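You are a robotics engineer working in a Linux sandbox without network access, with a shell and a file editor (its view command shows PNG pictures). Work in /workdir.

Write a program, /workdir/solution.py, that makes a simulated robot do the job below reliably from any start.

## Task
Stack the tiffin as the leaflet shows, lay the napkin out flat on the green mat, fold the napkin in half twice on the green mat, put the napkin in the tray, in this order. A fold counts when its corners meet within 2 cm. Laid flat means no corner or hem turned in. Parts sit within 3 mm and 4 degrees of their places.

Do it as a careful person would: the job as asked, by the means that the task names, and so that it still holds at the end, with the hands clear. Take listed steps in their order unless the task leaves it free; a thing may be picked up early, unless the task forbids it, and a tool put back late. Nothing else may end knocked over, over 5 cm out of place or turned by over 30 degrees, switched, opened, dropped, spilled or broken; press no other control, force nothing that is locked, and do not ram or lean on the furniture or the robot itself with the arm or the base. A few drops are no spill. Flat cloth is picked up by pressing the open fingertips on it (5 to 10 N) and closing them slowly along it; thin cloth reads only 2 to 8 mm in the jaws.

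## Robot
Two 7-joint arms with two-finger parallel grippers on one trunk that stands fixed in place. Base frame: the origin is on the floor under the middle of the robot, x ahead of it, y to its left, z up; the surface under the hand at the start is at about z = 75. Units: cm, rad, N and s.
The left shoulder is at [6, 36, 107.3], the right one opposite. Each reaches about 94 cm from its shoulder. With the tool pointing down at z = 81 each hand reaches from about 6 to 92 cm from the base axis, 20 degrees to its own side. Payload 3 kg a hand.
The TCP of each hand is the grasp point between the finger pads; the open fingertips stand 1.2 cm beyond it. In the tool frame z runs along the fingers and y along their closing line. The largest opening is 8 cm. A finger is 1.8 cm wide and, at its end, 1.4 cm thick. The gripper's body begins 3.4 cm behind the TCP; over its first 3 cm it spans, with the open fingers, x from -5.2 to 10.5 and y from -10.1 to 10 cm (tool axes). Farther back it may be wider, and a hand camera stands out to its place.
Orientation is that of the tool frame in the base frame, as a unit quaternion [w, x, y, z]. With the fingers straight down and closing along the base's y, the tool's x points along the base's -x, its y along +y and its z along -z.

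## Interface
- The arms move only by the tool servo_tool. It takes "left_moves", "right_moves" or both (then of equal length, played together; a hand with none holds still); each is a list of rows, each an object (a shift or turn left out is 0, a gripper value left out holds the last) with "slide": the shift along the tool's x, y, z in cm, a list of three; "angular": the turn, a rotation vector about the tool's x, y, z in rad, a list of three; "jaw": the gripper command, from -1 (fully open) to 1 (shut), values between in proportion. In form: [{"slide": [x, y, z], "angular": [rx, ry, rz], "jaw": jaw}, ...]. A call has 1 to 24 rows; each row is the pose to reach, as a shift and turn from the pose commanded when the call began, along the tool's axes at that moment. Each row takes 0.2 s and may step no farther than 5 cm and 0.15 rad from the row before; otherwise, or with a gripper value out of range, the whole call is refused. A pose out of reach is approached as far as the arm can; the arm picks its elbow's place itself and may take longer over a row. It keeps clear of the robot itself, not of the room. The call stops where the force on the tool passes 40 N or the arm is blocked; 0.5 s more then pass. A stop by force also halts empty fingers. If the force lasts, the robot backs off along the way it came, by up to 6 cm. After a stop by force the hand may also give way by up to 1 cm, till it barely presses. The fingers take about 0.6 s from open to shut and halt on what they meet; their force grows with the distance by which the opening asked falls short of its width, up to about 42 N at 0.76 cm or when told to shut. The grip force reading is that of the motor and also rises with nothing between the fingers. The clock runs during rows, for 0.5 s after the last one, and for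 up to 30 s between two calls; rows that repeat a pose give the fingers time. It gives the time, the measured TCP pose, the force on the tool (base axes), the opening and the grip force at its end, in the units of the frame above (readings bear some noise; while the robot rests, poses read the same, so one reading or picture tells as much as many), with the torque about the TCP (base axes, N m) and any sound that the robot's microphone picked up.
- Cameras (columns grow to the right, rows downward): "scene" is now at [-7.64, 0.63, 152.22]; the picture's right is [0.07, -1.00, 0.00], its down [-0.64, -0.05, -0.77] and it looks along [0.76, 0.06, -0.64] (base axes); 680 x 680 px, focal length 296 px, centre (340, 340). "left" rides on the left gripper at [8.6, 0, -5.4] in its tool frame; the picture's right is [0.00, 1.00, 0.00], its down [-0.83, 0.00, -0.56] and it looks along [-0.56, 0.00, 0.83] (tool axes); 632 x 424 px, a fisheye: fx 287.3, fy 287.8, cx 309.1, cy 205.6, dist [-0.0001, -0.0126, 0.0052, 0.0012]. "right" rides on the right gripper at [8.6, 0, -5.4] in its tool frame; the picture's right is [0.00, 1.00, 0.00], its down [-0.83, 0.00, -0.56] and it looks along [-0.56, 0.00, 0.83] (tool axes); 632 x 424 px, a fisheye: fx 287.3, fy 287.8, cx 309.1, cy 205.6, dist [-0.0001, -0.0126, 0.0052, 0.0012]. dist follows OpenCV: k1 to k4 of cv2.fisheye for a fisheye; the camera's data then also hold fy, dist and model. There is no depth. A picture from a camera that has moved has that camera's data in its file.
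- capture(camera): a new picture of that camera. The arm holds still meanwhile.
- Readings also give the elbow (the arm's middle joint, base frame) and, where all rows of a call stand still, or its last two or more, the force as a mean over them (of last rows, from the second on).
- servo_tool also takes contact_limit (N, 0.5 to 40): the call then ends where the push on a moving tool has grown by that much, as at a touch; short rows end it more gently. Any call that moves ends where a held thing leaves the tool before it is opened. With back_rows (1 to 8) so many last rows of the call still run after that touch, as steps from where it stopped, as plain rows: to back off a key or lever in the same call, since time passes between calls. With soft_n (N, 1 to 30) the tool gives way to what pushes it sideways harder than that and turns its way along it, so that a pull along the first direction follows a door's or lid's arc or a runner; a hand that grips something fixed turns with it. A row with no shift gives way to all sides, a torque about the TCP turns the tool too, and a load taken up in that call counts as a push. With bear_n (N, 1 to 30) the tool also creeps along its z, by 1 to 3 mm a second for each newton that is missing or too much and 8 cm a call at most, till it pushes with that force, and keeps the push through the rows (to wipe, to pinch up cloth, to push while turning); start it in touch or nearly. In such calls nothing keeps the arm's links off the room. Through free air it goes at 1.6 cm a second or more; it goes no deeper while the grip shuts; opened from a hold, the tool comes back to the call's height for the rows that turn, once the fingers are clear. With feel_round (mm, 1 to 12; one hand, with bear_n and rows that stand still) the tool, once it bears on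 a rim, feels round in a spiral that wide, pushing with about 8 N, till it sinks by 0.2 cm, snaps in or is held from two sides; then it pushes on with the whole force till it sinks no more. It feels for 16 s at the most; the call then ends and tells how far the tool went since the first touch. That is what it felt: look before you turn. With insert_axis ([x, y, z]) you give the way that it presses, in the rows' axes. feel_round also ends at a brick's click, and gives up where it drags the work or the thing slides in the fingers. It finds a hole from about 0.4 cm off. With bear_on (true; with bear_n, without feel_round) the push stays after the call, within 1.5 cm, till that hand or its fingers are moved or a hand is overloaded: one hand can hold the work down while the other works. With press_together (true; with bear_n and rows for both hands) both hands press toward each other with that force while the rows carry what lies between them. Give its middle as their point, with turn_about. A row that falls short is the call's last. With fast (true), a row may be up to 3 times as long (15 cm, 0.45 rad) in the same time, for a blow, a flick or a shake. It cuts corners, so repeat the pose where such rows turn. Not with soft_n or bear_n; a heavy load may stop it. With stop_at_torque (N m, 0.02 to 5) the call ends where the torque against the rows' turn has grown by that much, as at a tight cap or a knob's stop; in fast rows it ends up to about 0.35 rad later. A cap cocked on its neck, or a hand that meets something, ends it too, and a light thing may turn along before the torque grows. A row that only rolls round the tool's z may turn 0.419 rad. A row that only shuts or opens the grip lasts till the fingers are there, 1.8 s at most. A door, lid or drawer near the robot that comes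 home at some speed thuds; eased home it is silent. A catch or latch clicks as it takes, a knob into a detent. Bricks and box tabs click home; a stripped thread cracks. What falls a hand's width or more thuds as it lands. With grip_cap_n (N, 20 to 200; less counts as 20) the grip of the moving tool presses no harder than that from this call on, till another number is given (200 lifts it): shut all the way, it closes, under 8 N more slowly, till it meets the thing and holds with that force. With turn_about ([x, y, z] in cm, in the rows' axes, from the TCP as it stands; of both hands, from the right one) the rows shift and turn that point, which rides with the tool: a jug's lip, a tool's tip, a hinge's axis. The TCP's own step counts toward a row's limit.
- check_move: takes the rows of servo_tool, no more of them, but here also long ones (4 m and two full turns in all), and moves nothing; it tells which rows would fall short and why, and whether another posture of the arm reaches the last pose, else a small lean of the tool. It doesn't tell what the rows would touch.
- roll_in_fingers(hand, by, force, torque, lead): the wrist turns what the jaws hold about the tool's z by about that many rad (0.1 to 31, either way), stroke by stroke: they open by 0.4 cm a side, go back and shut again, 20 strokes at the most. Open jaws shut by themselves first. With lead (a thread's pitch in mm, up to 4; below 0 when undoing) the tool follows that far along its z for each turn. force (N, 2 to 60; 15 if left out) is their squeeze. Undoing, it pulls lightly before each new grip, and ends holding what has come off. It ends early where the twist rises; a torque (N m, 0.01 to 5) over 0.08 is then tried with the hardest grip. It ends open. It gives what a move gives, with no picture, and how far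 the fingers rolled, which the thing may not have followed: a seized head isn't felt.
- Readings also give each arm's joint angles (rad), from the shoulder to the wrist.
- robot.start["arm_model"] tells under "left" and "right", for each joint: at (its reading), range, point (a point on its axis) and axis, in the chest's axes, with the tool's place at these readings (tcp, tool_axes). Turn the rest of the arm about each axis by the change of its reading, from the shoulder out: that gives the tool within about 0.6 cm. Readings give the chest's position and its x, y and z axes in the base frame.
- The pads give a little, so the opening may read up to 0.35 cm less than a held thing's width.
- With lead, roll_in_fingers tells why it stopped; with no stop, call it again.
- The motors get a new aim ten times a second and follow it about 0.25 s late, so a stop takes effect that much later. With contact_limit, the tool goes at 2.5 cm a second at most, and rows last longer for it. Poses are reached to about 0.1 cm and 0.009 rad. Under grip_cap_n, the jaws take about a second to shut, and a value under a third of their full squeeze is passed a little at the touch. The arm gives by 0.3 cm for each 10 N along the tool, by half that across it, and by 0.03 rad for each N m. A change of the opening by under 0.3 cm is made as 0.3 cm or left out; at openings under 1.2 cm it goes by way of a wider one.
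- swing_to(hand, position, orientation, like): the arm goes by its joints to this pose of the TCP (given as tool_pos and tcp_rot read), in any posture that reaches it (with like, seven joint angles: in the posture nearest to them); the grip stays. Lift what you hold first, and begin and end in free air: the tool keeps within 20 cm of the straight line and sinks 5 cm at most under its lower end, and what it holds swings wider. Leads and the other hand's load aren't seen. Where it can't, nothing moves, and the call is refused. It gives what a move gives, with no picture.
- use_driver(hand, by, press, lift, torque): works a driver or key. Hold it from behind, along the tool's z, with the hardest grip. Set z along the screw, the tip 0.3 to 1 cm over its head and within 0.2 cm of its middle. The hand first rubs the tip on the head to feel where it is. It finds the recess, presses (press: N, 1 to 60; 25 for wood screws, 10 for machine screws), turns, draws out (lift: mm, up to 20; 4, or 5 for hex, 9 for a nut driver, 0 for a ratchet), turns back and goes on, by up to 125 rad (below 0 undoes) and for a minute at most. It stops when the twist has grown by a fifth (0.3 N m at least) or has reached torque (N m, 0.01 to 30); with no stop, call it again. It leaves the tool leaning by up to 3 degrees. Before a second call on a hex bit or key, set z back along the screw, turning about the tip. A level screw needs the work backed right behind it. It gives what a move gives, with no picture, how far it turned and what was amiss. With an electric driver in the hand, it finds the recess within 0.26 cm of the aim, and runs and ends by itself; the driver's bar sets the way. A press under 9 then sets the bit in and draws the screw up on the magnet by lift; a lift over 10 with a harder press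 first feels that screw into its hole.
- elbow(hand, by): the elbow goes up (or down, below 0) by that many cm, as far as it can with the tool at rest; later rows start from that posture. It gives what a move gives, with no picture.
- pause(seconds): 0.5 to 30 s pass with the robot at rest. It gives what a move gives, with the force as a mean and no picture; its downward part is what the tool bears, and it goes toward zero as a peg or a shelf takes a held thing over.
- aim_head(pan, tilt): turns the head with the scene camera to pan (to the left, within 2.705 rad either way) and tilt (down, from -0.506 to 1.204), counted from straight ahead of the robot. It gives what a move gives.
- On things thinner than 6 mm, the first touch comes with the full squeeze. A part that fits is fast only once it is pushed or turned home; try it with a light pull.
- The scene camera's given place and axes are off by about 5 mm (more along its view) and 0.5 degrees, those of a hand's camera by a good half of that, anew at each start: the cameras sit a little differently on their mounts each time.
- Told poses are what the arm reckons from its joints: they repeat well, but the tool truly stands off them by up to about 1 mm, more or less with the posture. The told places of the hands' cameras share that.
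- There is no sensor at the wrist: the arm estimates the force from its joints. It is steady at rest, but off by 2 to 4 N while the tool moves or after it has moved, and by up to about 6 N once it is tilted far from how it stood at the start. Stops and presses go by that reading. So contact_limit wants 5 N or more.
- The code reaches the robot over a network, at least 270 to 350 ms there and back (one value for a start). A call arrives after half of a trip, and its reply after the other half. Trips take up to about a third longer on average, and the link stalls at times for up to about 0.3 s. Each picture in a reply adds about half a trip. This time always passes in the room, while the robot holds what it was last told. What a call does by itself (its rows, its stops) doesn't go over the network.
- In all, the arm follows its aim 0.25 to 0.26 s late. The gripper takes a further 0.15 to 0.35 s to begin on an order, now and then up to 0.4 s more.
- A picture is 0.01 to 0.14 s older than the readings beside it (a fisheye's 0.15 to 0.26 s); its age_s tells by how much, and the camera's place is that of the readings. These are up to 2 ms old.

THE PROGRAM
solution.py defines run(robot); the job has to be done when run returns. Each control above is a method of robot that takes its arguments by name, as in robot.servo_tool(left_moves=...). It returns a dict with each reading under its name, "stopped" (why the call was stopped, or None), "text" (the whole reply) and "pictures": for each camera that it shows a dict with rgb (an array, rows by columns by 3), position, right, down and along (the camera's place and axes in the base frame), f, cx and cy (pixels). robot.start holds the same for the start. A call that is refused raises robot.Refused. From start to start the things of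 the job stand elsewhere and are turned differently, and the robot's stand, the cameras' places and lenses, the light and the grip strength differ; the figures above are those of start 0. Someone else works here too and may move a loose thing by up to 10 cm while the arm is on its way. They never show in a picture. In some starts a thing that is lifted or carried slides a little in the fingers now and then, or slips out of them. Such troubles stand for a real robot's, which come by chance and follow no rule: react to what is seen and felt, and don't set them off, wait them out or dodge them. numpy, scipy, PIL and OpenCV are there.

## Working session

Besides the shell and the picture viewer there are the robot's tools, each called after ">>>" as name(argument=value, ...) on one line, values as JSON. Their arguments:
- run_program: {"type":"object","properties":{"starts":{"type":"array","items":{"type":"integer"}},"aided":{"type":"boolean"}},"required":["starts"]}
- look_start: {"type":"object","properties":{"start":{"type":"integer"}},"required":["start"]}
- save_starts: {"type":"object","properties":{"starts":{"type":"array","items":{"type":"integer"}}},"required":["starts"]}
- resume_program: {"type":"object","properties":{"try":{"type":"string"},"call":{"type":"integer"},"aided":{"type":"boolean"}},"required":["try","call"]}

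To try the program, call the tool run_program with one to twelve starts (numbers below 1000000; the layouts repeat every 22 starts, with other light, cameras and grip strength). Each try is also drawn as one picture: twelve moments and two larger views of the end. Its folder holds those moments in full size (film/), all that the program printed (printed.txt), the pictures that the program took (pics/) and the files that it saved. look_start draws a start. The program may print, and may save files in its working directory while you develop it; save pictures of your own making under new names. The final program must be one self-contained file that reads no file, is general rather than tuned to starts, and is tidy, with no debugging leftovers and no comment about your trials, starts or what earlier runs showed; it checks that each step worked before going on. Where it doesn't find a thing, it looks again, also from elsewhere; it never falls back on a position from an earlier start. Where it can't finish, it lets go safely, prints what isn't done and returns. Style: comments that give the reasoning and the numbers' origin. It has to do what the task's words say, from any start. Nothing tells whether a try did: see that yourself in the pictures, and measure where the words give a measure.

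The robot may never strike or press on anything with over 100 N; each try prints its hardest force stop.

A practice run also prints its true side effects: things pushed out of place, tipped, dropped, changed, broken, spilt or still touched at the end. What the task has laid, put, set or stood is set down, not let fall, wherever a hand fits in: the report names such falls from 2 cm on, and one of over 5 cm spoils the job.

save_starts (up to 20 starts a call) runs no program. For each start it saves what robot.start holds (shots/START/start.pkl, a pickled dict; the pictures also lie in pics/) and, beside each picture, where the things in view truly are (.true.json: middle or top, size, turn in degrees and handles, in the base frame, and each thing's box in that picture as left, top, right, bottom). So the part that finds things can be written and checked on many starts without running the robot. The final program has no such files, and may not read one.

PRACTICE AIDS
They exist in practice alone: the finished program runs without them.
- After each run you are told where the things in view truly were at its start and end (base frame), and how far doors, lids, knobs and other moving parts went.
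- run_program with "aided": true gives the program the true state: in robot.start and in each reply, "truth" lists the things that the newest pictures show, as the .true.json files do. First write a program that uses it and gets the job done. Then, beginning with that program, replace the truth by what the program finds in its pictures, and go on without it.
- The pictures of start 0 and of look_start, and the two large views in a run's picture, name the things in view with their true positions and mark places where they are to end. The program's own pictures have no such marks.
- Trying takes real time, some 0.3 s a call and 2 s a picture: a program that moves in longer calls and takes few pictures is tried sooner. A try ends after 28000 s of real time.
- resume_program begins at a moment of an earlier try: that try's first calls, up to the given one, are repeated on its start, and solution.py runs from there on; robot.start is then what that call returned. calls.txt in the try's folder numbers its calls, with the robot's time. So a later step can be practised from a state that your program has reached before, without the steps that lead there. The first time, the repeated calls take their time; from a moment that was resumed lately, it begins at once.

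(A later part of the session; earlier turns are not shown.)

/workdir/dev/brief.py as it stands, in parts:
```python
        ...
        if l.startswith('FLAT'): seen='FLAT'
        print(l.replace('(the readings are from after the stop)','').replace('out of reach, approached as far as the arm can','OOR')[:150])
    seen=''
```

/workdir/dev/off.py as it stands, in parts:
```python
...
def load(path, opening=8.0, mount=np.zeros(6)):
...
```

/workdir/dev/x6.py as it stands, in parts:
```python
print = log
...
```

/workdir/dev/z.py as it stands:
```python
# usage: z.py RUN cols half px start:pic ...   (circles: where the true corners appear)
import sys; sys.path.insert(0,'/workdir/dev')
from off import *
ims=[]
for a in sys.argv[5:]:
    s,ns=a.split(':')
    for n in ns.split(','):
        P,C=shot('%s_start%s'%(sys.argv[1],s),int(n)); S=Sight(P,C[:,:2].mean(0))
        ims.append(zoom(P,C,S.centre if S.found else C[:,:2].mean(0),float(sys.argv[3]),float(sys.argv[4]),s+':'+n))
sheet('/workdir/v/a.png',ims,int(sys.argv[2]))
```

View /workdir/v/a.png

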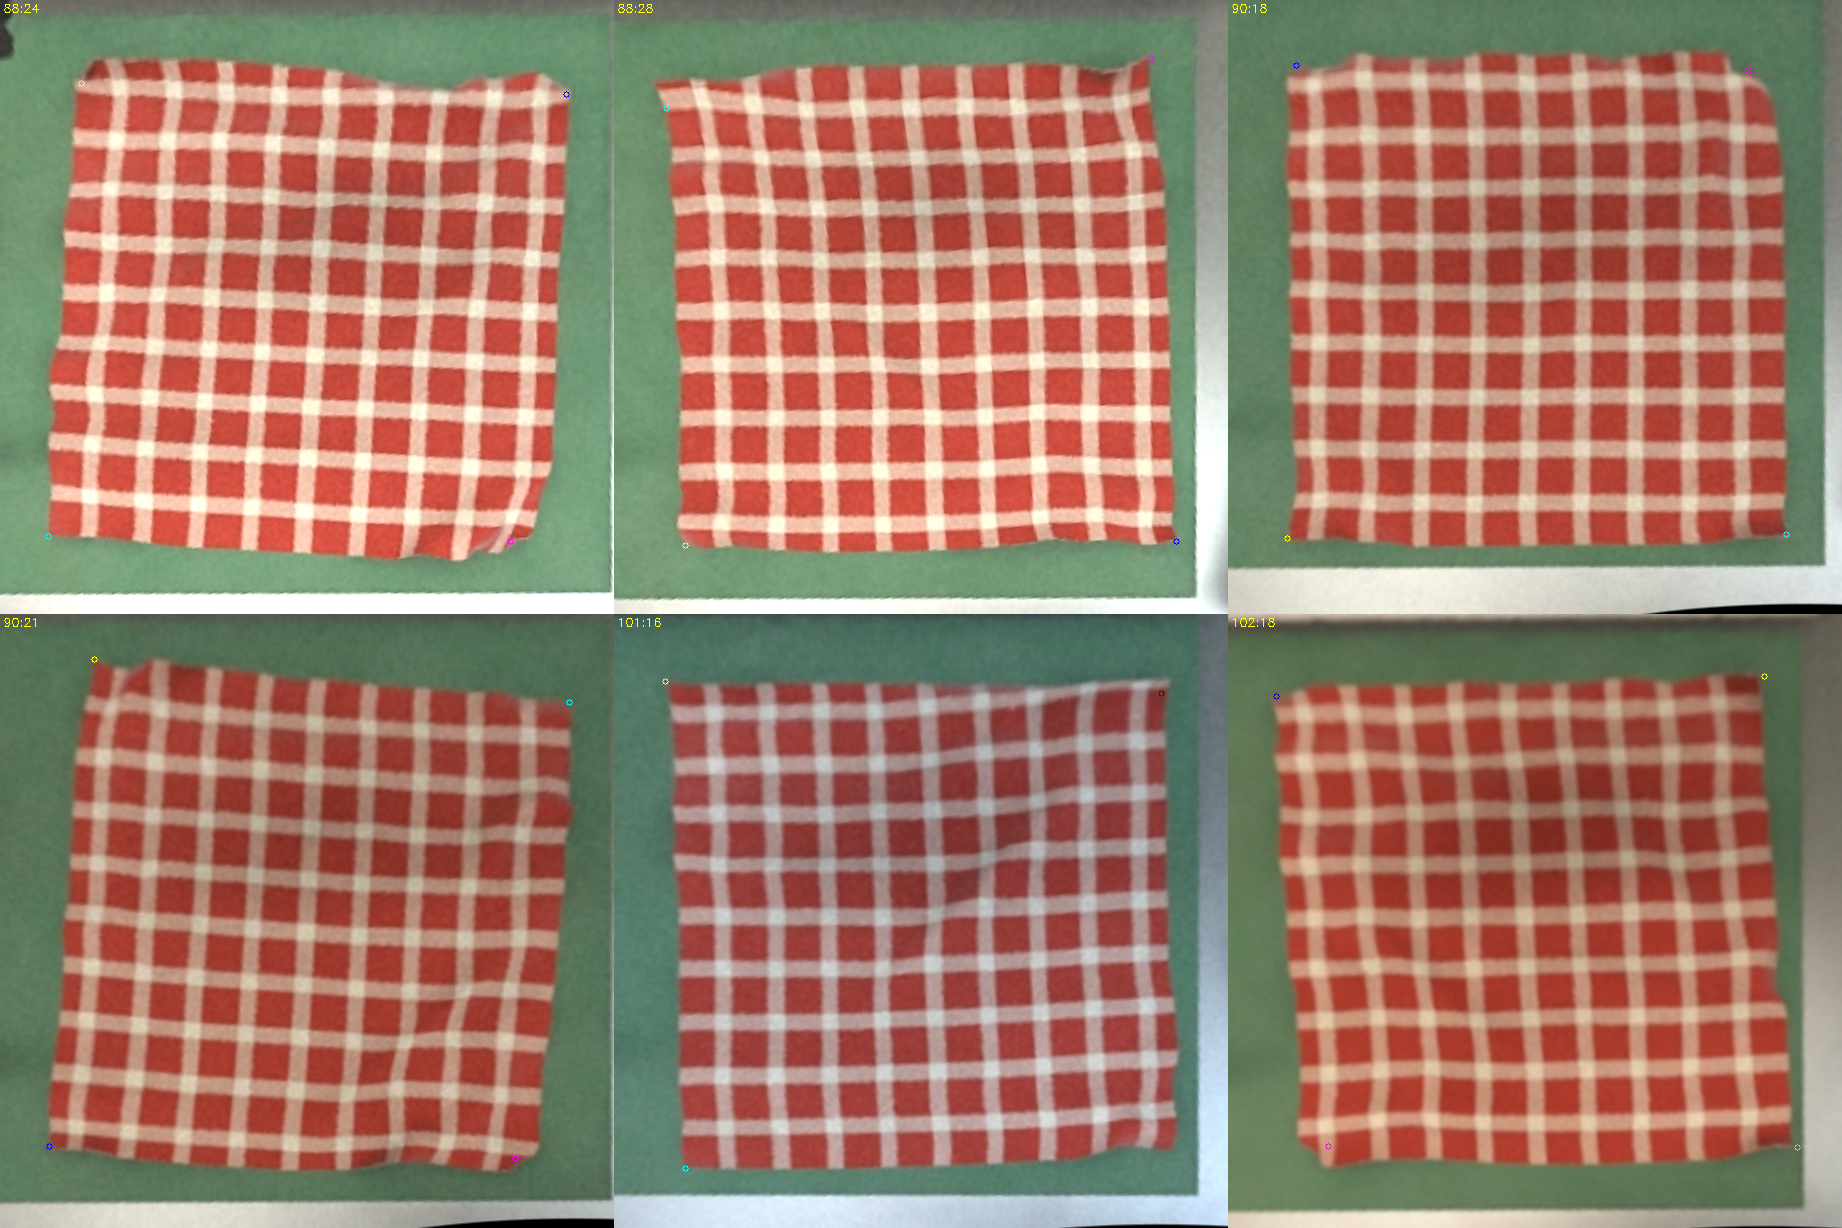

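```bash
cd /workdir; ls dev; grep -h -A28 'def put_in_tray' runs/0[3-6]*/solution.py | grep -E '"""|out =|out,' | sort | uniq -c | sort -rn | head -20; echo; for r in $(ls runs | cut -c1-3 | sort -u | tail -32); do n=$(ls -d runs/${r}_* | wc -l); t=$(for d in runs/${r}_*; do tail -1 $d/calls.txt; done | grep -oE '[0-9]+\.[0-9]+' | sort -n | tail -1); a=$(stat -c %Y runs/${r}_*/solution.py | sort -n | head -1); b=$(stat -c %Y runs/${r}_*/film.png | sort -n | tail -1); echo $r n=$n sim=$t real=$((b-a)) $(grep -l '> put_in_tray' runs/${r}_*/log.txt 2>/dev/null | wc -l); done
```

```text
aid.py
base.py
brief.py
cal039.pkl
cam.py
crop.py
dbg.py
e1.py
e2.py
e3.py
e4.py
e5.py
e6.py
e7.py
e8.py
e9.py
ed.py
ids.py
last.sh
last2.py
m2.py
m3.py
mk.sh
mock.py
mockbase.py
mont.py
off.py
ov.py
prim.py
r.sh
seq.py
short.sh
t1.py
t10.py
t11.py
t12.py
t13.py
t14.py
t15.py
t16.py
t17.py
t2.py
t3.py
t4.py
t5.py
t6.py
t7.py
t8.py
t9.py
tif.py
x1.py
x10.py
x11.py
x12.py
x2.py
x3.py
x4.py
x5.py
x6.py
x7.py
x8.py
x9.py
y1.py
y2.py
z.py
    110         hand = fingers.scoop(hands[:1], edge, out, 4.5, CLOTH + 0.4)
     94         """Carries the folded napkin by its last fold, which holds all four layers."""
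     82         edge, out = quarter.on_side(quarter.spine, 0.5), quarter.out[quarter.spine]
     30         out = quarter.out[3]
     30         """Tows the folded napkin over the rim by its last fold. Hung up, its layers would fan out."""
     16         edge, out = quarter.on_side(1, 0.5), quarter.out[1]
     16         """Tows the folded napkin over the rim by its last fold, which holds all four layers."""
     12         edge, out = quarter.on_side(3, 0.5), quarter.out[3]

040 n=8 sim=8.9 real=-1798331534 0
041 n=2 sim=239.7 real=-1798331660 0
042 n=1 sim=142.1 real=-1798332201 0
043 n=1 sim=173.2 real=-1798332529 0
044 n=8 sim=266.1 real=-1798332864 0
045 n=3 sim=260.0 real=-1798333750 0
046 n=1 sim=310.4 real=-1798334605 0
047 n=6 sim=491.4 real=-1798336761 0
048 n=12 sim=154.2 real=-1798339119 0
049 n=12 sim=308.6 real=-1798340239 0
050 n=1 sim=105.0 real=-1798341673 0
051 n=1 sim=52.7 real=-1798341989 0
052 n=12 sim=363.1 real=-1798342538 0
053 n=10 sim=259.7 real=-1798344476 0
054 n=1 sim=186.3 real=-1798345970 0
055 n=1 sim=189.9 real=-1798346678 0
056 n=12 sim=224.2 real=-1798346878 0
057 n=1 sim=209.2 real=-1798348085 0
058 n=1 sim=214.7 real=-1798348856 0
059 n=12 sim=344.8 real=-1798349867 0
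060 n=12 sim=532.8 real=-1798351693 2
061 n=12 sim=389.7 real=-1798354208 0
062 n=1 sim=1.9 real=-1798356027 0
063 n=1 sim=510.3 real=-1798356256 0
064 n=1 sim=515.0 real=-1798358029 0
065 n=1 sim=65.0 real=-1798360652 0
066 n=12 sim=728.6 real=-1798360955 0
067 n=6 sim=77.7 real=-1798363466 0
068 n=12 sim=636.9 real=-1798363736 7
069 n=1 sim=9.8 real=-1798365930 0
070 n=1 sim=10.7 real=-1798365987 0
071 n=12 sim=700.3 real=-1798366577 3
```

```bash
cd /workdir; head -3 runs/071_start96/calls.txt | cut -c1-200; awk '{print}' runs/071_start96/calls.txt | python3 -c "
import sys,re
prev=0
out=[]
for l in sys.stdin:
    m=re.search(r'(\d+\.\d+)',l)
    if not m: continue
    t=float(m[1]); w=l.split()
    if 380<t<620: out.append('%s:%s%.1f'%(w[0].strip(':'),'C' if 'capture' in l else '',t-prev))
    prev=t
print(' '.join(out))
"; cat dev/dbg.py
```

```text
1 3.3 s servo_tool
2 5.7 s servo_tool
3 6.0 s capture
144:5.1 145:C0.3 146:5.9 147:2.4 148:2.1 149:1.5 150:3.8 151:C0.3 152:3.4 153:4.2 154:2.2 155:1.8 156:1.4 157:2.1 158:C0.3 159:5.4 160:5.6 161:2.5 162:1.8 163:1.4 164:2.0 165:5.3 166:6.0 167:2.3 168:1.7 169:1.5 170:2.0 171:5.4 172:5.6 173:C0.4 174:5.0 175:5.2 176:2.5 177:2.0 178:1.4 179:4.2 180:1.4 181:1.4 182:1.5 183:C0.3 184:4.6 185:3.3 186:1.8 187:1.5 188:2.2 189:C0.4 190:2.2 191:2.3 192:2.4 193:1.5 194:4.6 195:1.9 196:5.6 197:6.3 198:2.3 199:2.5 200:1.4 201:4.7 202:2.0 203:1.5 204:5.0 205:2.0 206:1.8 207:1.4 208:2.0 209:1.5 210:4.0 211:C0.4 212:2.9 213:C0.4 214:4.7 215:2.3 216:2.2 217:1.4 218:4.5 219:1.4 220:1.4 221:1.4 222:C0.4 223:5.8 224:5.6 225:2.5 226:2.6 227:2.0 228:2.0 229:1.4 230:5.7 231:1.8 232:C0.3 233:1.6 234:C0.3 235:3.5


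# ======== dev only
np.set_printoptions(suppress=True, linewidth=200)
def _r(x):
    if isinstance(x, (np.ndarray, np.floating, float)): return np.round(x, 2)
    if isinstance(x, dict): return {k: _r(v) for k, v in x.items()}
    if isinstance(x, (tuple, list)): return '(' + ' '.join(str(_r(v)) for v in x) + ')'
    return x
def run(robot):
    import traceback
    try:
        main(robot)
    except GiveUp as e:
        log('GIVEUP', e)
    except Exception:
        log('CRASH', traceback.format_exc()[-900:])
def log(*a):
    with open('log.txt', 'a') as f:
        f.write(' '.join(str(_r(x)) for x in a).replace('array', '') + '\n')

_note = Arms.note
def note(self, r):
    extra = [l for l in r['text'].split('\n') if not l.startswith(('left_', 'right_', 'time_s', 'chest', 'head', 'taken', 'left joints', 'right joints', 'truth', 'stops so far'))]
    if extra and r.get('stopped') is not None and 'changed by as much' not in r['stopped'] or (extra and not r.get('stopped') and hasattr(self, 'reply')):
        log('   !!', r.get('time_s'), str(extra)[:300])
    return _note(self, r)
Arms.note = note

def truth(r, name, key='centre'):
    for t in r.get('truth', []):
        if t['name'] == name and key in t:
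            return t

def nap(a, cam, tag=''):
    r = a.robot.capture(camera=cam)
    t = truth(r, 'napkin')
    if t:
        c = np.array(t['own_corners'])
        log('   NAP', tag, t['own_corners'], 'open', t['lies_open'], 'top', t['top_z'], 'sides', np.round(np.linalg.norm(c - np.roll(c, -1, 0), axis=1), 1))
        return c
    log('   NAP', tag, 'not seen')

def say(a, tag, hands=HANDS):
    r = a.reply
    for h in hands:
        log(tag, h, 't', r['time_s'], a.at[h], 'F', r[h + '_wrist_force'], 'w', r[h + '_gripper_width'], 'q7', r[h + '_joint angles'][6], (r['stopped'] or '')[:20])
```

```bash
cd /workdir; rm -f v/a.png; python3 dev/z.py 071 3 12 22 96:23,25,27 99:25,27,29 2>&1 | tail -3
```

```text
(no output)
```

View /workdir/v/a.png

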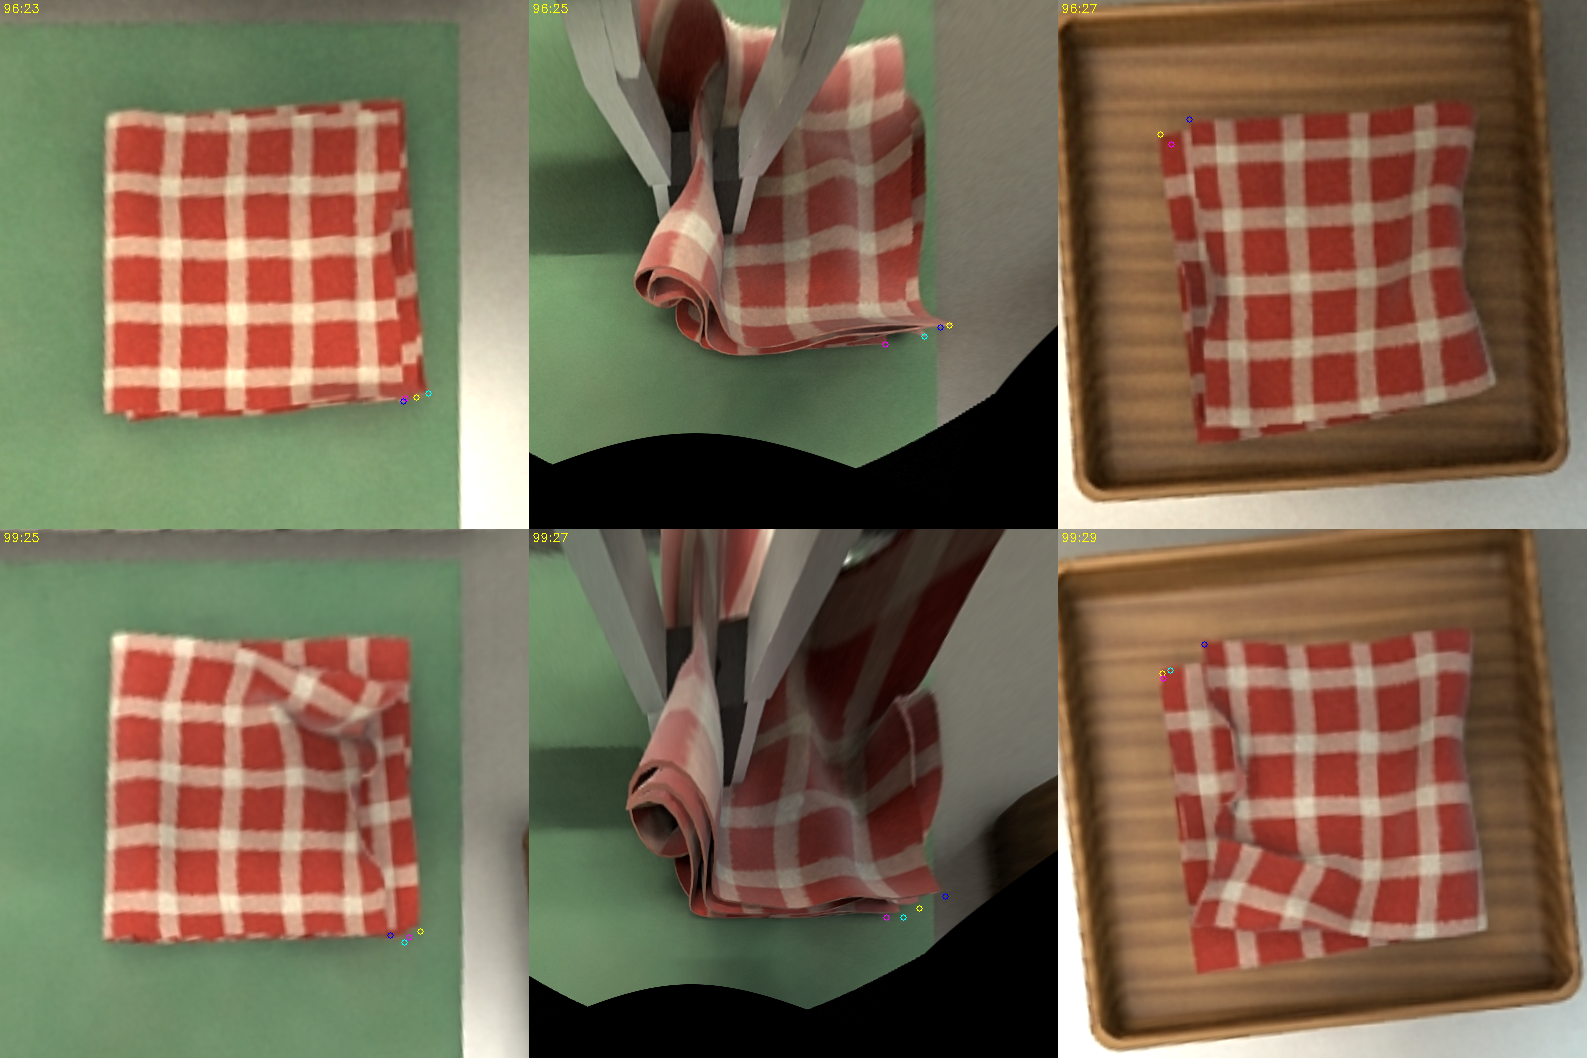

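```bash
cd /workdir; for s in 95 85 102 108 111; do echo == $s; grep -E 'FLIP|SWING|joints|!!|> ' runs/071_start$s/log.txt | sed 's/  */ /g; s/(the readings are from after the stop)//; s/out of reach, approached as far as the arm can/OOR/' | cut -c1-250 | head -24; done; python3 - <<'E'
import pickle
s=pickle.load(open('/workdir/shots/0/start.pkl','rb'))
for j in s['arm_model']['left']['joints'] if 'joints' in s['arm_model']['left'] else s['arm_model']['left']: print(j)
print(s['arm_model']['left'].keys())
E
```

```text
== 95
> open_up
> open_up
> open_up
> open_up
 FLIP left True 519.5 from ([ 44.37 22.06 102.13 1.57 -0.55 0. ] (-1.5 0.15 1.81 2.21 0.03 1.49 1.91)) to (68.61 21.97 79.12) [1.57 0.3 0. ] (-2.24 -0.82 2.52 1.96 1.0 0.35 1.14)
 FLIP left False 550.4 from ([75.56 22.07 86.96 1.1 -0.05 -0.1 ] (-2.37 -0.96 2.3 1.44 0.86 1.16 0.85)) to (30.14 64.15 103.96) [0. 0. 0.] (-1.32 -0.56 0.44 2.66 0.27 1.02 -1.08)
 FLIP left True 555.0 from ([ 30.14 64.15 103.96 0. 0. -0.01] (-1.32 -0.56 0.44 2.66 0.27 1.02 -1.08)) to (63.06 10.36 99.72) [-0.13 -0.21 0.03] (-1.92 -0.68 2.1 1.62 0.6 1.42 -0.08)
== 85
> open_up
> turn_over
 FLIP right True 163.6 from ([ 30.05 -64.05 104.23 0.01 -0. -0. ] (0.34 -1.08 -1.03 2.59 -0.88 1.41 -0.14)) to (56.39 5.99 81.46) [1.6 0. 0. ] (2.86 -1.37 -1.84 1.69 -1.39 1.29 -0.25)
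 !! 180.5 ['right hand OOR: row 10 (row 10: joint 1 at its end (1 is at the shoulder); short by 0.9 cm and 0.0 rad)']
 !! 187.9 ['right hand OOR: row 7 (row 7: joint 1 at its end (1 is at the shoulder); short by 0.5 cm and 0.0 rad)']
 !! 188.9 ['right hand OOR: row 1 (row 1: joint 1 at its end (1 is at the shoulder); short by 0.5 cm and 0.0 rad)']
 !! 197.6 ['right hand OOR: row 2 (row 2: joint 1 at its end (1 is at the shoulder); short by 1.8 cm and 0.017 rad)']
 FLIP right False 208.3 from ([50.17 1.29 87. 1.55 0.06 -0.25] (2.8 -1.14 -1.78 1.91 -1.31 1.49 -0.07)) to (29.63 -64.07 103.74) [0. 0. 0.] (0.53 -1.42 -1.09 2.57 -1.08 1.7 0.03)
> open_up
 joints l (75.62 31.98 78.23) (0.09 0.87 -0.06 1.5 0.21 0.82 1.0) (-0.5 0.1 1.1)
 joints r (59.06 18.35 81.48) (1.02 1.03 -0.34 1.18 0.35 0.99 -0.01) (-1.4 -0.6 -0.5)
 !! 306.9 ['right hand OOR: row 3 (row 3: the arm would meet the other arm; short by 1.1 cm and 0.0 rad)']
 joints l (75.61 31.96 78.23) (0.09 0.87 -0.06 1.5 0.21 0.82 1.0) (-0.9 0.3 -0.1)
 joints r (59.08 18.4 87.22) (1.13 0.98 -0.52 1.19 0.48 1.09 -0.07) (0.0 0.4 -1.0)
 !! 312.2 ['right hand OOR: row 1 (row 1: the arm would meet the other arm; short by 3.2 cm and 0.0 rad)']
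SWING right (1.13 0.98 -0.52 1.19 0.48 1.09 -0.07)
> open_up
> open_up
 joints l (50.34 29.73 76.59) (0.11 0.4 0.02 2.52 -0.06 0.25 1.28) (-6.1 2.2 6.6)
 !! 435.0 ['stopped in row 15 (left hand): the force on the tool passed its limit at 40 N ; the commanded pose is now the measured one']
> turn_over
 !! 577.6 ['right hand OOR: row 2 (row 2: the arm is stretched; short by 0.4 cm and 0.0 rad)']
 !! 578.6 ['right hand OOR: row 1 (row 1: the arm is stretched; short by 0.0 cm and 0.0 rad)']
== 102
> open_up
 FLIP left True 124.1 from ([ 44.38 12.2 102.07 1.45 -0.35 0. ] (-1.28 0.22 1.82 2.23 -0.03 1.27 2.04)) to (68.81 11.95 79.16) [1.57 0.3 0. ] (-2.02 -0.95 2.39 1.82 1.03 0.47 1.34)
 FLIP left False 165.7 from ([ 75.65 12.07 100.89 1.1 0. 0. ] (-2.27 -0.84 2.3 1.23 0.61 1.32 1.15)) to (45.88 12.57 101.01) [ 1.47 -0.3 0. ] (-1.33 0.13 1.83 2.23 0.03 1.2 1.97)
 FLIP left True 175.9 from ([ 45.95 11.14 102.09 1.44 -0.25 -0. ] (-1.34 0.18 1.89 2.23 -0.04 1.17 2.03)) to (70.17 11.04 79.21) [1.57 0.3 0. ] (-2.27 -0.84 2.66 1.81 0.6 0.35 1.61)
SWING left (-2.73 1.22 2.08 2.59 -0.96 1.52 -0.07)
 FLIP left False 198.1 from ([ 29.79 63.84 104.01 0. -0. 0. ] (-2.73 1.22 2.08 2.59 -0.96 1.52 -0.07)) to (29.98 64.06 103.98) [0. 0. 0.] (0.24 -0.96 -0.98 2.61 -0.78 1.31 -0.22)
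> turn_over
> turn_over
 FLIP left True 498.7 from ([ 30.05 63.99 104.12 -0. 0. 0. ] (0.45 -1.26 -1.07 2.57 -0.99 1.56 -0.04)) to (74.87 8.67 81.72) [-0.74 0.23 -0.17] (2.72 -1.24 -2.09 1.52 -1.26 0.84 0.23)
 !! 516.0 ['left hand OOR: row 10 (row 10: joint 1 at its end (1 is at the shoulder); short by 3.6 cm and 0.035 rad)']
 !! 526.9 ['left hand OOR: row 3 (row 3: joint 1, 2 at its end (1 is at the shoulder); short by 0.6 cm and 0.0 rad)']
 FLIP left False 552.7 from ([56.09 10.38 80.61 0.81 -0.02 0.02] (2.42 -1.29 -1.84 2.04 -1.41 1.23 2.06)) to (30.02 64.08 104.04) [0. 0. 0.] (0.55 -1.42 -1.08 2.55 -1.08 1.71 0.03)
> turn_over
 FLIP right True 633.8 from ([ 72.55 -10.24 86.98 1.58 0.03 0. ] (-0.26 0.95 0.85 1.49 -0.8 1.03 -0.8)) to (29.89 -63.88 104.25) [0. 0. 0.] (-2.72 1.22 2.08 2.58 -0.96 1.53 -0.06)
SWING right (-2.72 1.22 2.08 2.58 -0.96 1.53 -0.06)
 FLIP right False 639.5 from ([ 29.89 -63.88 104.25 -0. -0. -0.01] (-2.72 1.22 2.08 2.58 -0.96 1.53 -0.06)) to (29.94 -63.98 104.02) [0. 0. 0.] (-0.86 -0.52 -0.01 2.67 -0.0 0.99 -0.86)
== 108
> open_up
 FLIP left True 98.8 from ([51.76 16.13 99.03 -0.13 -0.2 0.03] (-1.42 -0.27 1.76 2.17 0.33 1.14 0.02)) to (55.78 18.06 81.54) [0.78 0. 0. ] (-1.79 -0.71 2.18 2.22 0.96 0.72 0.49)
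 FLIP left False 112.3 from ([57.59 16.32 76.55 0.79 0. -0. ] (-1.89 -0.86 2.3 2.09 1.06 0.7 0.47)) to (57.66 16.1 100.67) [0.79 0. 0. ] (-1.44 -0.48 1.71 2.1 0.56 1.04 0.76)
 FLIP left True 126.3 from ([ 44.37 22.18 102.11 1.57 -0.55 -0. ] (-1.31 -0.54 1.45 2.17 0.51 1.66 1.42)) to (68.84 22.09 79.17) [1.57 0.3 0. ] (-2.02 -1.0 2.25 1.92 1.32 0.56 1.0)
 FLIP left False 157.2 from ([75.64 22.1 86.99 1.1 -0.05 -0.11] (-2.32 -1.02 2.21 1.43 0.95 1.21 0.82)) to (29.98 64.07 104.01) [0. 0. 0.] (-1.4 -0.59 0.52 2.66 0.32 1.04 -1.13)
 FLIP left True 161.9 from ([ 29.98 64.07 104.01 0. -0. -0. ] (-1.4 -0.59 0.52 2.66 0.32 1.04 -1.13)) to (63.36 10.53 99.98) [-0.13 -0.21 0.03] (-1.89 -0.74 2.03 1.6 0.66 1.45 -0.11)
> open_up
 FLIP left False 166.8 from ([63.36 10.53 99.98 -0.12 -0.21 0.03] (-1.89 -0.74 2.03 1.6 0.66 1.45 -0.11)) to (30.06 63.99 103.9) [0. 0. 0.] (-1.36 -0.58 0.49 2.66 0.31 1.03 -1.11)
 FLIP left True 203.6 from ([51.74 16.11 98.97 -0.14 -0.2 0.03] (-1.35 -0.53 1.63 2.15 0.58 1.25 -0.17)) to (51.34 10.24 81.75) [ 0.65 -0.2 -0.15] (-1.61 -0.84 2.04 2.14 1.17 1.1 0.35)
 joints l (52.38 8.6 76.78) (-1.89 -0.78 2.38 2.07 1.05 0.89 0.42) (-0.8 1.0 -2.3)
 joints r (37.24 -1.26 78.81) (1.63 0.5 -0.67 2.43 0.79 0.43 -0.32) (-0.5 -0.3 0.6)
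 !! 213.8 ['left hand OOR: row 1 (row 1: the arm would meet the other arm; short by 1.2 cm and 0.052 rad)', 'right hand out of reach, approached as far as the arm can: row 1 (row 1: the arm would meet the other arm; short by 0.8 cm and 0.0 rad)', 'st
 joints l (51.77 9.57 82.03) (-2.15 -0.48 2.65 2.17 0.63 0.75 0.74) (1.4 1.1 -3.2)
 joints r (37.32 -1.39 81.27) (1.66 0.43 -0.74 2.44 0.69 0.52 -0.31) (-1.6 1.0 -0.7)
 !! 215.9 ['right hand OOR: row 2 (row 2: the arm would meet the other arm; short by 2.5 cm and 0.052 rad)']
 FLIP right True 224.5 from ([37.36 -5.53 81.34 0.63 -0.05 -0. ] (1.64 0.36 -0.77 2.54 0.67 0.46 -0.36)) to (44.27 -0.92 102.01) [ 1.57 -0.05 0. ] (2.3 -0.24 -1.52 2.2 -0.24 1.0 -0.65)
 FLIP right False 252.9 from ([61.42 -5.21 99.05 0.18 -0.2 -0.04] (2.67 -1.31 -1.52 1.54 -1.15 1.76 0.93)) to (29.97 -63.98 103.83) [0. 0. 0.] (0.54 -1.43 -1.09 2.56 -1.08 1.7 0.03)
SWING left (-2.73 1.2 2.08 2.58 -0.96 1.5 -0.07)
 FLIP left False 268.5 from ([ 29.98 64.02 103.98 0. 0. 0. ] (-2.73 1.2 2.08 2.58 -0.96 1.5 -0.07)) to (30.02 64.0 104.04) [0. 0. 0.] (0.24 -0.96 -0.98 2.61 -0.78 1.3 -0.22)
> open_up
 FLIP right True 288.0 from ([ 30.02 -63.95 103.82 0. -0. 0.01] (0.54 -1.43 -1.09 2.56 -1.08 1.7 0.03)) to (62.35 -4.29 81.22) [1.36 0. 0. ] (2.69 -1.26 -1.93 1.73 -1.3 1.19 -0.19)
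 !! 301.3 ['right hand OOR: row 12 (row 12: joint 1 at its end (1 is at the shoulder); short by 0.4 cm and 0.0 rad)']
 !! 302.3 ['right hand OOR: row 1 (row 1: joint 1 at its end (1 is at the shoulder); short by 1.3 cm and 0.0 rad)']
 FLIP right False 310.0 from ([ 64.95 -0.18 111.82 1.36 0.01 -0. ] (2.85 -1.06 -1.56 1.27 -1.08 1.72 -0.33)) to (29.7 -63.83 103.93) [0. 0. 0.] (0.54 -1.44 -1.08 2.57 -1.08 1.71 0.04)
== 111
> open_up
> open_up
> open_up
 joints l (75.56 2.0 78.21) (0.54 1.15 -0.19 1.01 0.35 1.02 1.38) (0.4 0.1 0.8)
 joints r (59.27 -8.18 81.55) (0.35 0.55 0.13 2.02 -0.12 0.58 0.04) (-1.6 0.9 1.0)
 !! 395.7 ['right hand OOR: row 5 (row 5: the arm would meet the other arm; short by 0.4 cm and 0.0 rad)']
 joints l (75.55 2.01 78.22) (0.54 1.15 -0.19 1.01 0.35 1.02 1.38) (-0.9 1.0 0.5)
 joints r (59.31 -8.09 79.61) (0.17 0.62 0.31 2.0 -0.34 0.57 0.18) (-0.1 1.2 -0.3)
 !! 398.0 ['right hand OOR: row 3 (row 3: the arm would meet the other arm; short by 1.0 cm and 0.0 rad)']
> turn_over
> open_up
 joints r (56.02 -19.89 76.55) (0.04 0.54 0.23 2.26 -0.33 0.37 1.62) (-2.4 -0.4 2.1)
 !! 467.8 ['stopped in row 16 (right hand): the force on the tool passed its limit at 40 N ; the commanded pose is now the measured one']
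at
range
point
axis
slides
tcp
tool_axes
dict_keys(['at', 'range', 'point', 'axis', 'slides', 'tcp', 'tool_axes'])
```

View /workdir/runs/071_start108/film.png

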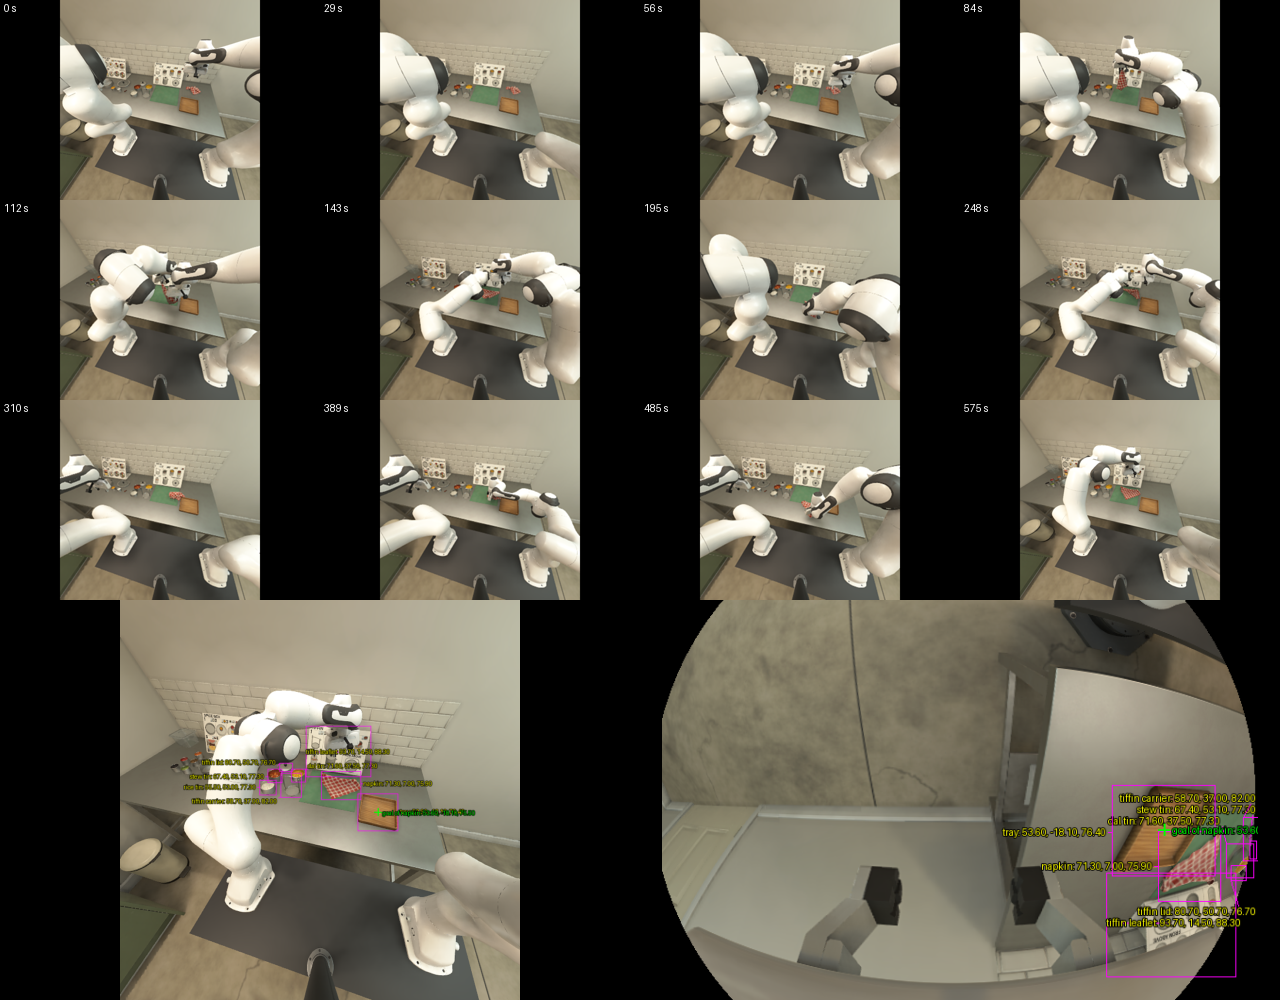

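```bash
cd /workdir; for s in 95 88 90 94 111 85 99 108 96; do echo "== $s: $(grep -E 'pic[0-9]+ |^> |gather False|lay False|^tight|^second|!!' runs/071_start$s/log.txt | awk '/^> fold_across/{exit} {print}' | python3 -c "
import sys,re
o=[]
for l in sys.stdin:
    m=re.match(r'\s*pic(\d+) (\w) .*open ([\d.]+)',l)
    if m: o.append('%s%s:%s'%(m[1],m[2],m[3]))
    elif l.startswith('>'): o.append('|'+l.split()[1][:4].upper())
    elif l.startswith('tight'): o.append('T%.0f'%float(l.split()[2]))
    elif l.startswith('second'): o.append('S%.1f'%float(re.search(r'\] ([-\d.]+)\)',l)[1]))
    elif '!!' in l: o.append('!')
    else: o.append(l.split()[1]+'X')
print(' '.join(o))
")"; done; python3 - <<'E'
import json,glob
for f in glob.glob('/workdir/shots/1/pics/*scene*.true.json')[:1]:
    d=json.load(open(f))
    for t in (d if isinstance(d,list) else d.get('things',[])): print(t.get('name'),t.get('centre'),t.get('size'))
E
```

```text
== 95: 10r:0.26 11r:0.26 |OPEN 12l:0.32 S0.9 T30 13r:0.42 S0.9 T23 14l:0.4 |OPEN 15l:0.34 S0.8 T23 16r:0.54 S0.9 T26 17l:0.46 |OPEN 18l:0.41 S0.8 T30 19r:0.43 20l:0.43 21l:0.43 |OPEN 22l:0.31 S0.3 T30 23r:0.48 24l:0.51 25l:0.51
== 88: 10r:0.26 11r:0.26 |OPEN 12l:0.37 S0.8 T23 13r:0.31 14r:0.35 15r:0.35 |OPEN 16l:0.37 S0.4 T25 17r:0.62 18r:0.66 19r:0.66 |TURN 20r:0.66 |OPEN 21l:0.35 S0.8 T22 22r:0.74 23r:0.77 |TURN T23 24r:0.95 25r:0.93 26r:0.93 |TURN T23 27r:0.94 28r:0.95
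== 90: 10r:0.26 11r:0.26 |OPEN 12l:0.37 S0.9 T30 13r:0.41 S0.9 T23 14r:0.44 |OPEN 15l:0.38 S0.8 T30 16r:0.45 S0.9 T21 17r:0.85 |TURN T23 18r:0.96 19r:0.95 |TURN T23 20r:0.96 21r:0.96
== 94: 10r:0.26 11r:0.26 |OPEN 12l:0.35 S0.9 T30 13r:0.49 S0.9 T25 14l:0.48 |OPEN 15l:0.41 S0.8 T30 16r:0.38 17l:0.41 18l:0.41 |OPEN 19l:0.38 S0.8 gatherX 20l:0.4 |OPEN 21l:0.44 S0.8 T30 22r:0.37 23l:0.38 |OPEN 24l:0.44 S0.9 T30 25r:0.44 S0.9 T24 26l:0.86
== 111: 10r:0.26 11r:0.26 |OPEN 12l:0.33 S0.9 T23 13r:0.39 S0.8 T19 14r:0.54 |OPEN 15l:0.45 S0.6 T29 16r:0.45 17r:0.47 |OPEN 18l:0.37 S0.7 T29 19r:0.43 S0.7 ! ! T20 20r:0.81 |TURN 21r:0.81 |OPEN ! 22l:0.37 S1.0 T22 23r:0.48 S0.7 T22 24r:0.43
== 85: 10r:0.26 11r:0.26 |OPEN 12l:0.44 S1.0 T24 13r:0.79 14l:0.82 |TURN ! T23 ! ! layX ! 15l:0.36 16l:0.36 |OPEN 17l:0.3 S0.7 T30 18r:0.46 S0.8 ! gatherX ! 19l:0.49 20l:0.49 |OPEN 21l:0.38 22l:0.4 |OPEN 23l:0.42 S0.0 ! T30 24r:0.42 S0.6 T20 25l:0.76 |TURN T21 ! ! 26l:0.93 27l:0.91
== 99: 10r:0.26 11r:0.26 |OPEN 12l:0.36 S0.4 T24 13r:0.67 S0.9 ! gatherX ! ! 14l:0.69 |TURN 15l:0.69 |OPEN 16l:0.39 S0.8 T25 17r:0.93 18l:0.96 |TURN ! T23 19l:0.97
== 108: 10r:0.26 11r:0.26 |OPEN 12l:0.52 S0.9 T30 13r:0.42 14l:0.43 |OPEN 15l:0.25 S0.3 ! ! T21 16r:0.35 17l:0.35 18l:0.35 |OPEN ! ! 19l:0.24 20l:0.24 |OPEN ! ! 21l:0.22 22l:0.22 |OPEN ! ! ! ! ! gatherX 23r:0.22 |OPEN 24l:0.34 25l:0.35 |OPEN 26l:0.3 S0.3 T25 27r:0.47 S0.8 ! ! gatherX ! ! 28l:0.49 29l:0.49
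== 96: 10r:0.26 11r:0.26 |OPEN 12l:0.36 S0.9 T28 13r:0.47 S0.8 T23 14r:0.7 |TURN T22 15r:0.9 16r:0.91 |TURN T23 17r:0.96
rice tin [45.2, 27.4, 77.3] [9.6, 9.6, 4.6]
dal tin [71.8, 16.8, 77.3] [9.6, 9.6, 4.6]
stew tin [69.9, 31.5, 77.3] [9.6, 9.6, 4.6]
tiffin lid [84.2, 28.3, 76.7] [9.6, 9.6, 3.5]
napkin [84.4, -43.9, 76.7] None
green mat None [34.8, 32.4]
tray None [19.8, 19.8]
tiffin carrier [58.7, 17.0, 82.0] [11.3, 11.7, 14.0]
tray [60.5, -39.4, 76.4] [21.0, 21.0, 2.8]
tiffin leaflet [93.7, -5.5, 88.3] [42.0, 19.3, 26.5]
spice scoop [59.0, 48.0, 75.5] [4.4, 2.0, 1.0]
```

```bash
cd /workdir; rm -f v/a.png; python3 dev/z.py 071 6 19 8 95:13,14,16,17 90:13,14 94:13,14 111:13,14,23,24 90:16,17 94:25,26 96:13,14 94:16,22 95:19,23 108:13 111:16 2>&1 | tail -3
```

```text
(no output)
```

View /workdir/v/a.png

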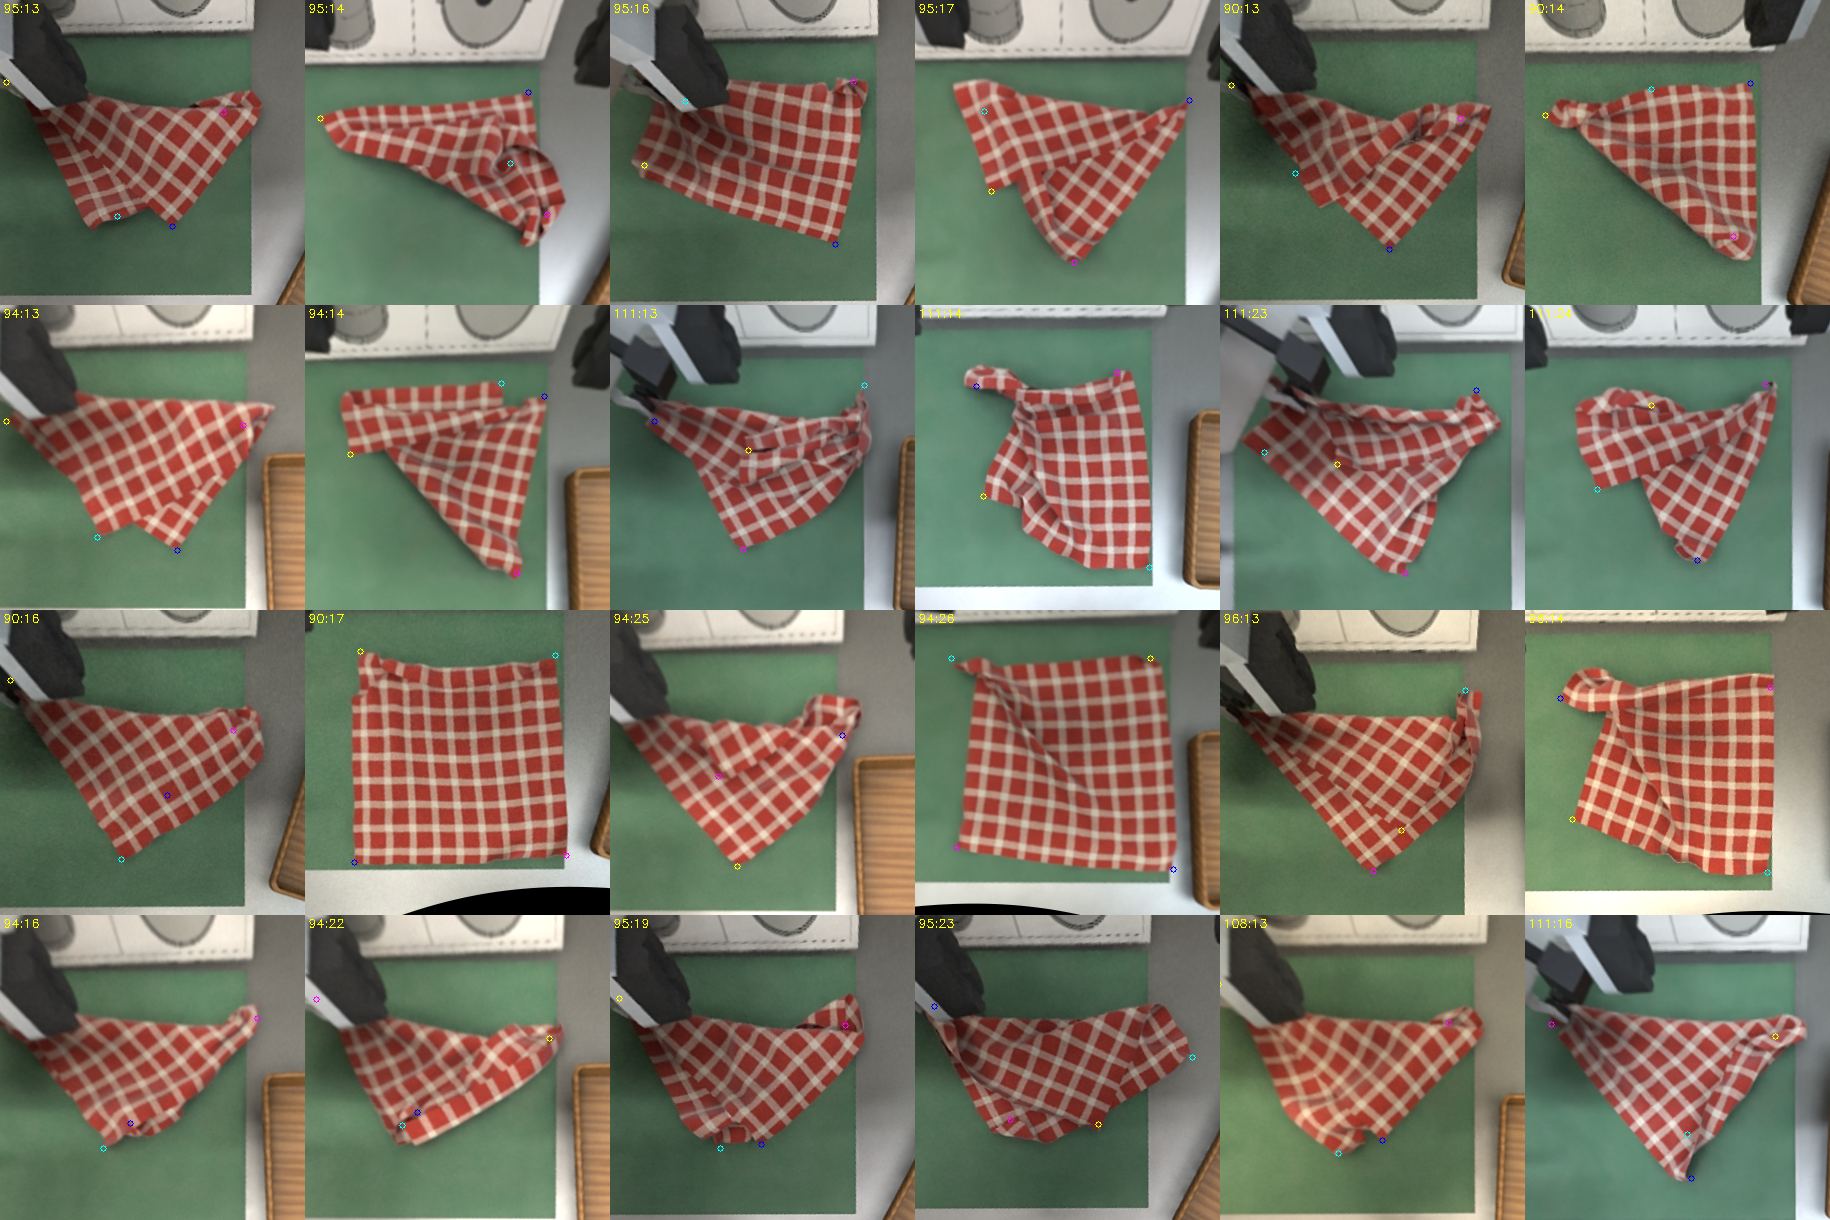

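```bash
cd /workdir; rm -f v/a.png; python3 dev/z.py 071 5 19 8.5 88:17,19,22,23 99:13,14 111:20 85:13,14,25 2>&1 | tail -3; for s in 88 99 111; do grep -E '^near|^drag' runs/071_start$s/log.txt | sed 's/  */ /g' | cut -c1-260; done
```

```text
near {'left': ([69.71, 20.1 ]), 'right': ([56.46, -3.28])} (([56.34 -3. ] 0.83) ([ 75.48 -15.26] 0.24) ([80.34 12.31] 0.49) ([69.66 20.05] 0.85))
near {'left': ([58.14, 15.14]), 'right': ([ 52.64, -10.24])} (([ 52.69 -10.29] 0.87) ([ 72.73 -14.77] 0.56) ([78.64 11.37] 0.67) ([58.14 15.14] 0.94))
near {'left': ([54.03, 16.23]), 'right': ([52.9 , -9.77])} (([52.91 -9.78] 0.81) ([ 76.85 -11.58] 0.0) ([78.53 -9.64] 0.0) ([79.58 13.8 ] 0.86) ([53.97 16.17] 0.84))
near {'left': ([53.12, 14.34]), 'right': ([63. , -8.29])} (([53.12 14.34] 0.96) ([63.66 -8.79] 0.39) ([77.37 -2.92] 0.33) ([79.07 17.29] 0.17) ([78.3 21.46] 0.28))
near {'left': ([51.62, 24.68]), 'right': ([49.62, -1.32])} (([49.62 -1.32] 0.8) ([75.91 -3.78] 0.82) ([77.98 21.82] 0.91) ([51.54 24.6 ] 0.88))
near {'left': ([55.95, -0.2 ]), 'right': ([ 52.07, -21.82])} (([ 52.22 -21.96] 0.24) ([ 78.31 -21.96] 0.62) ([79.87 0.38] 0.0))
```

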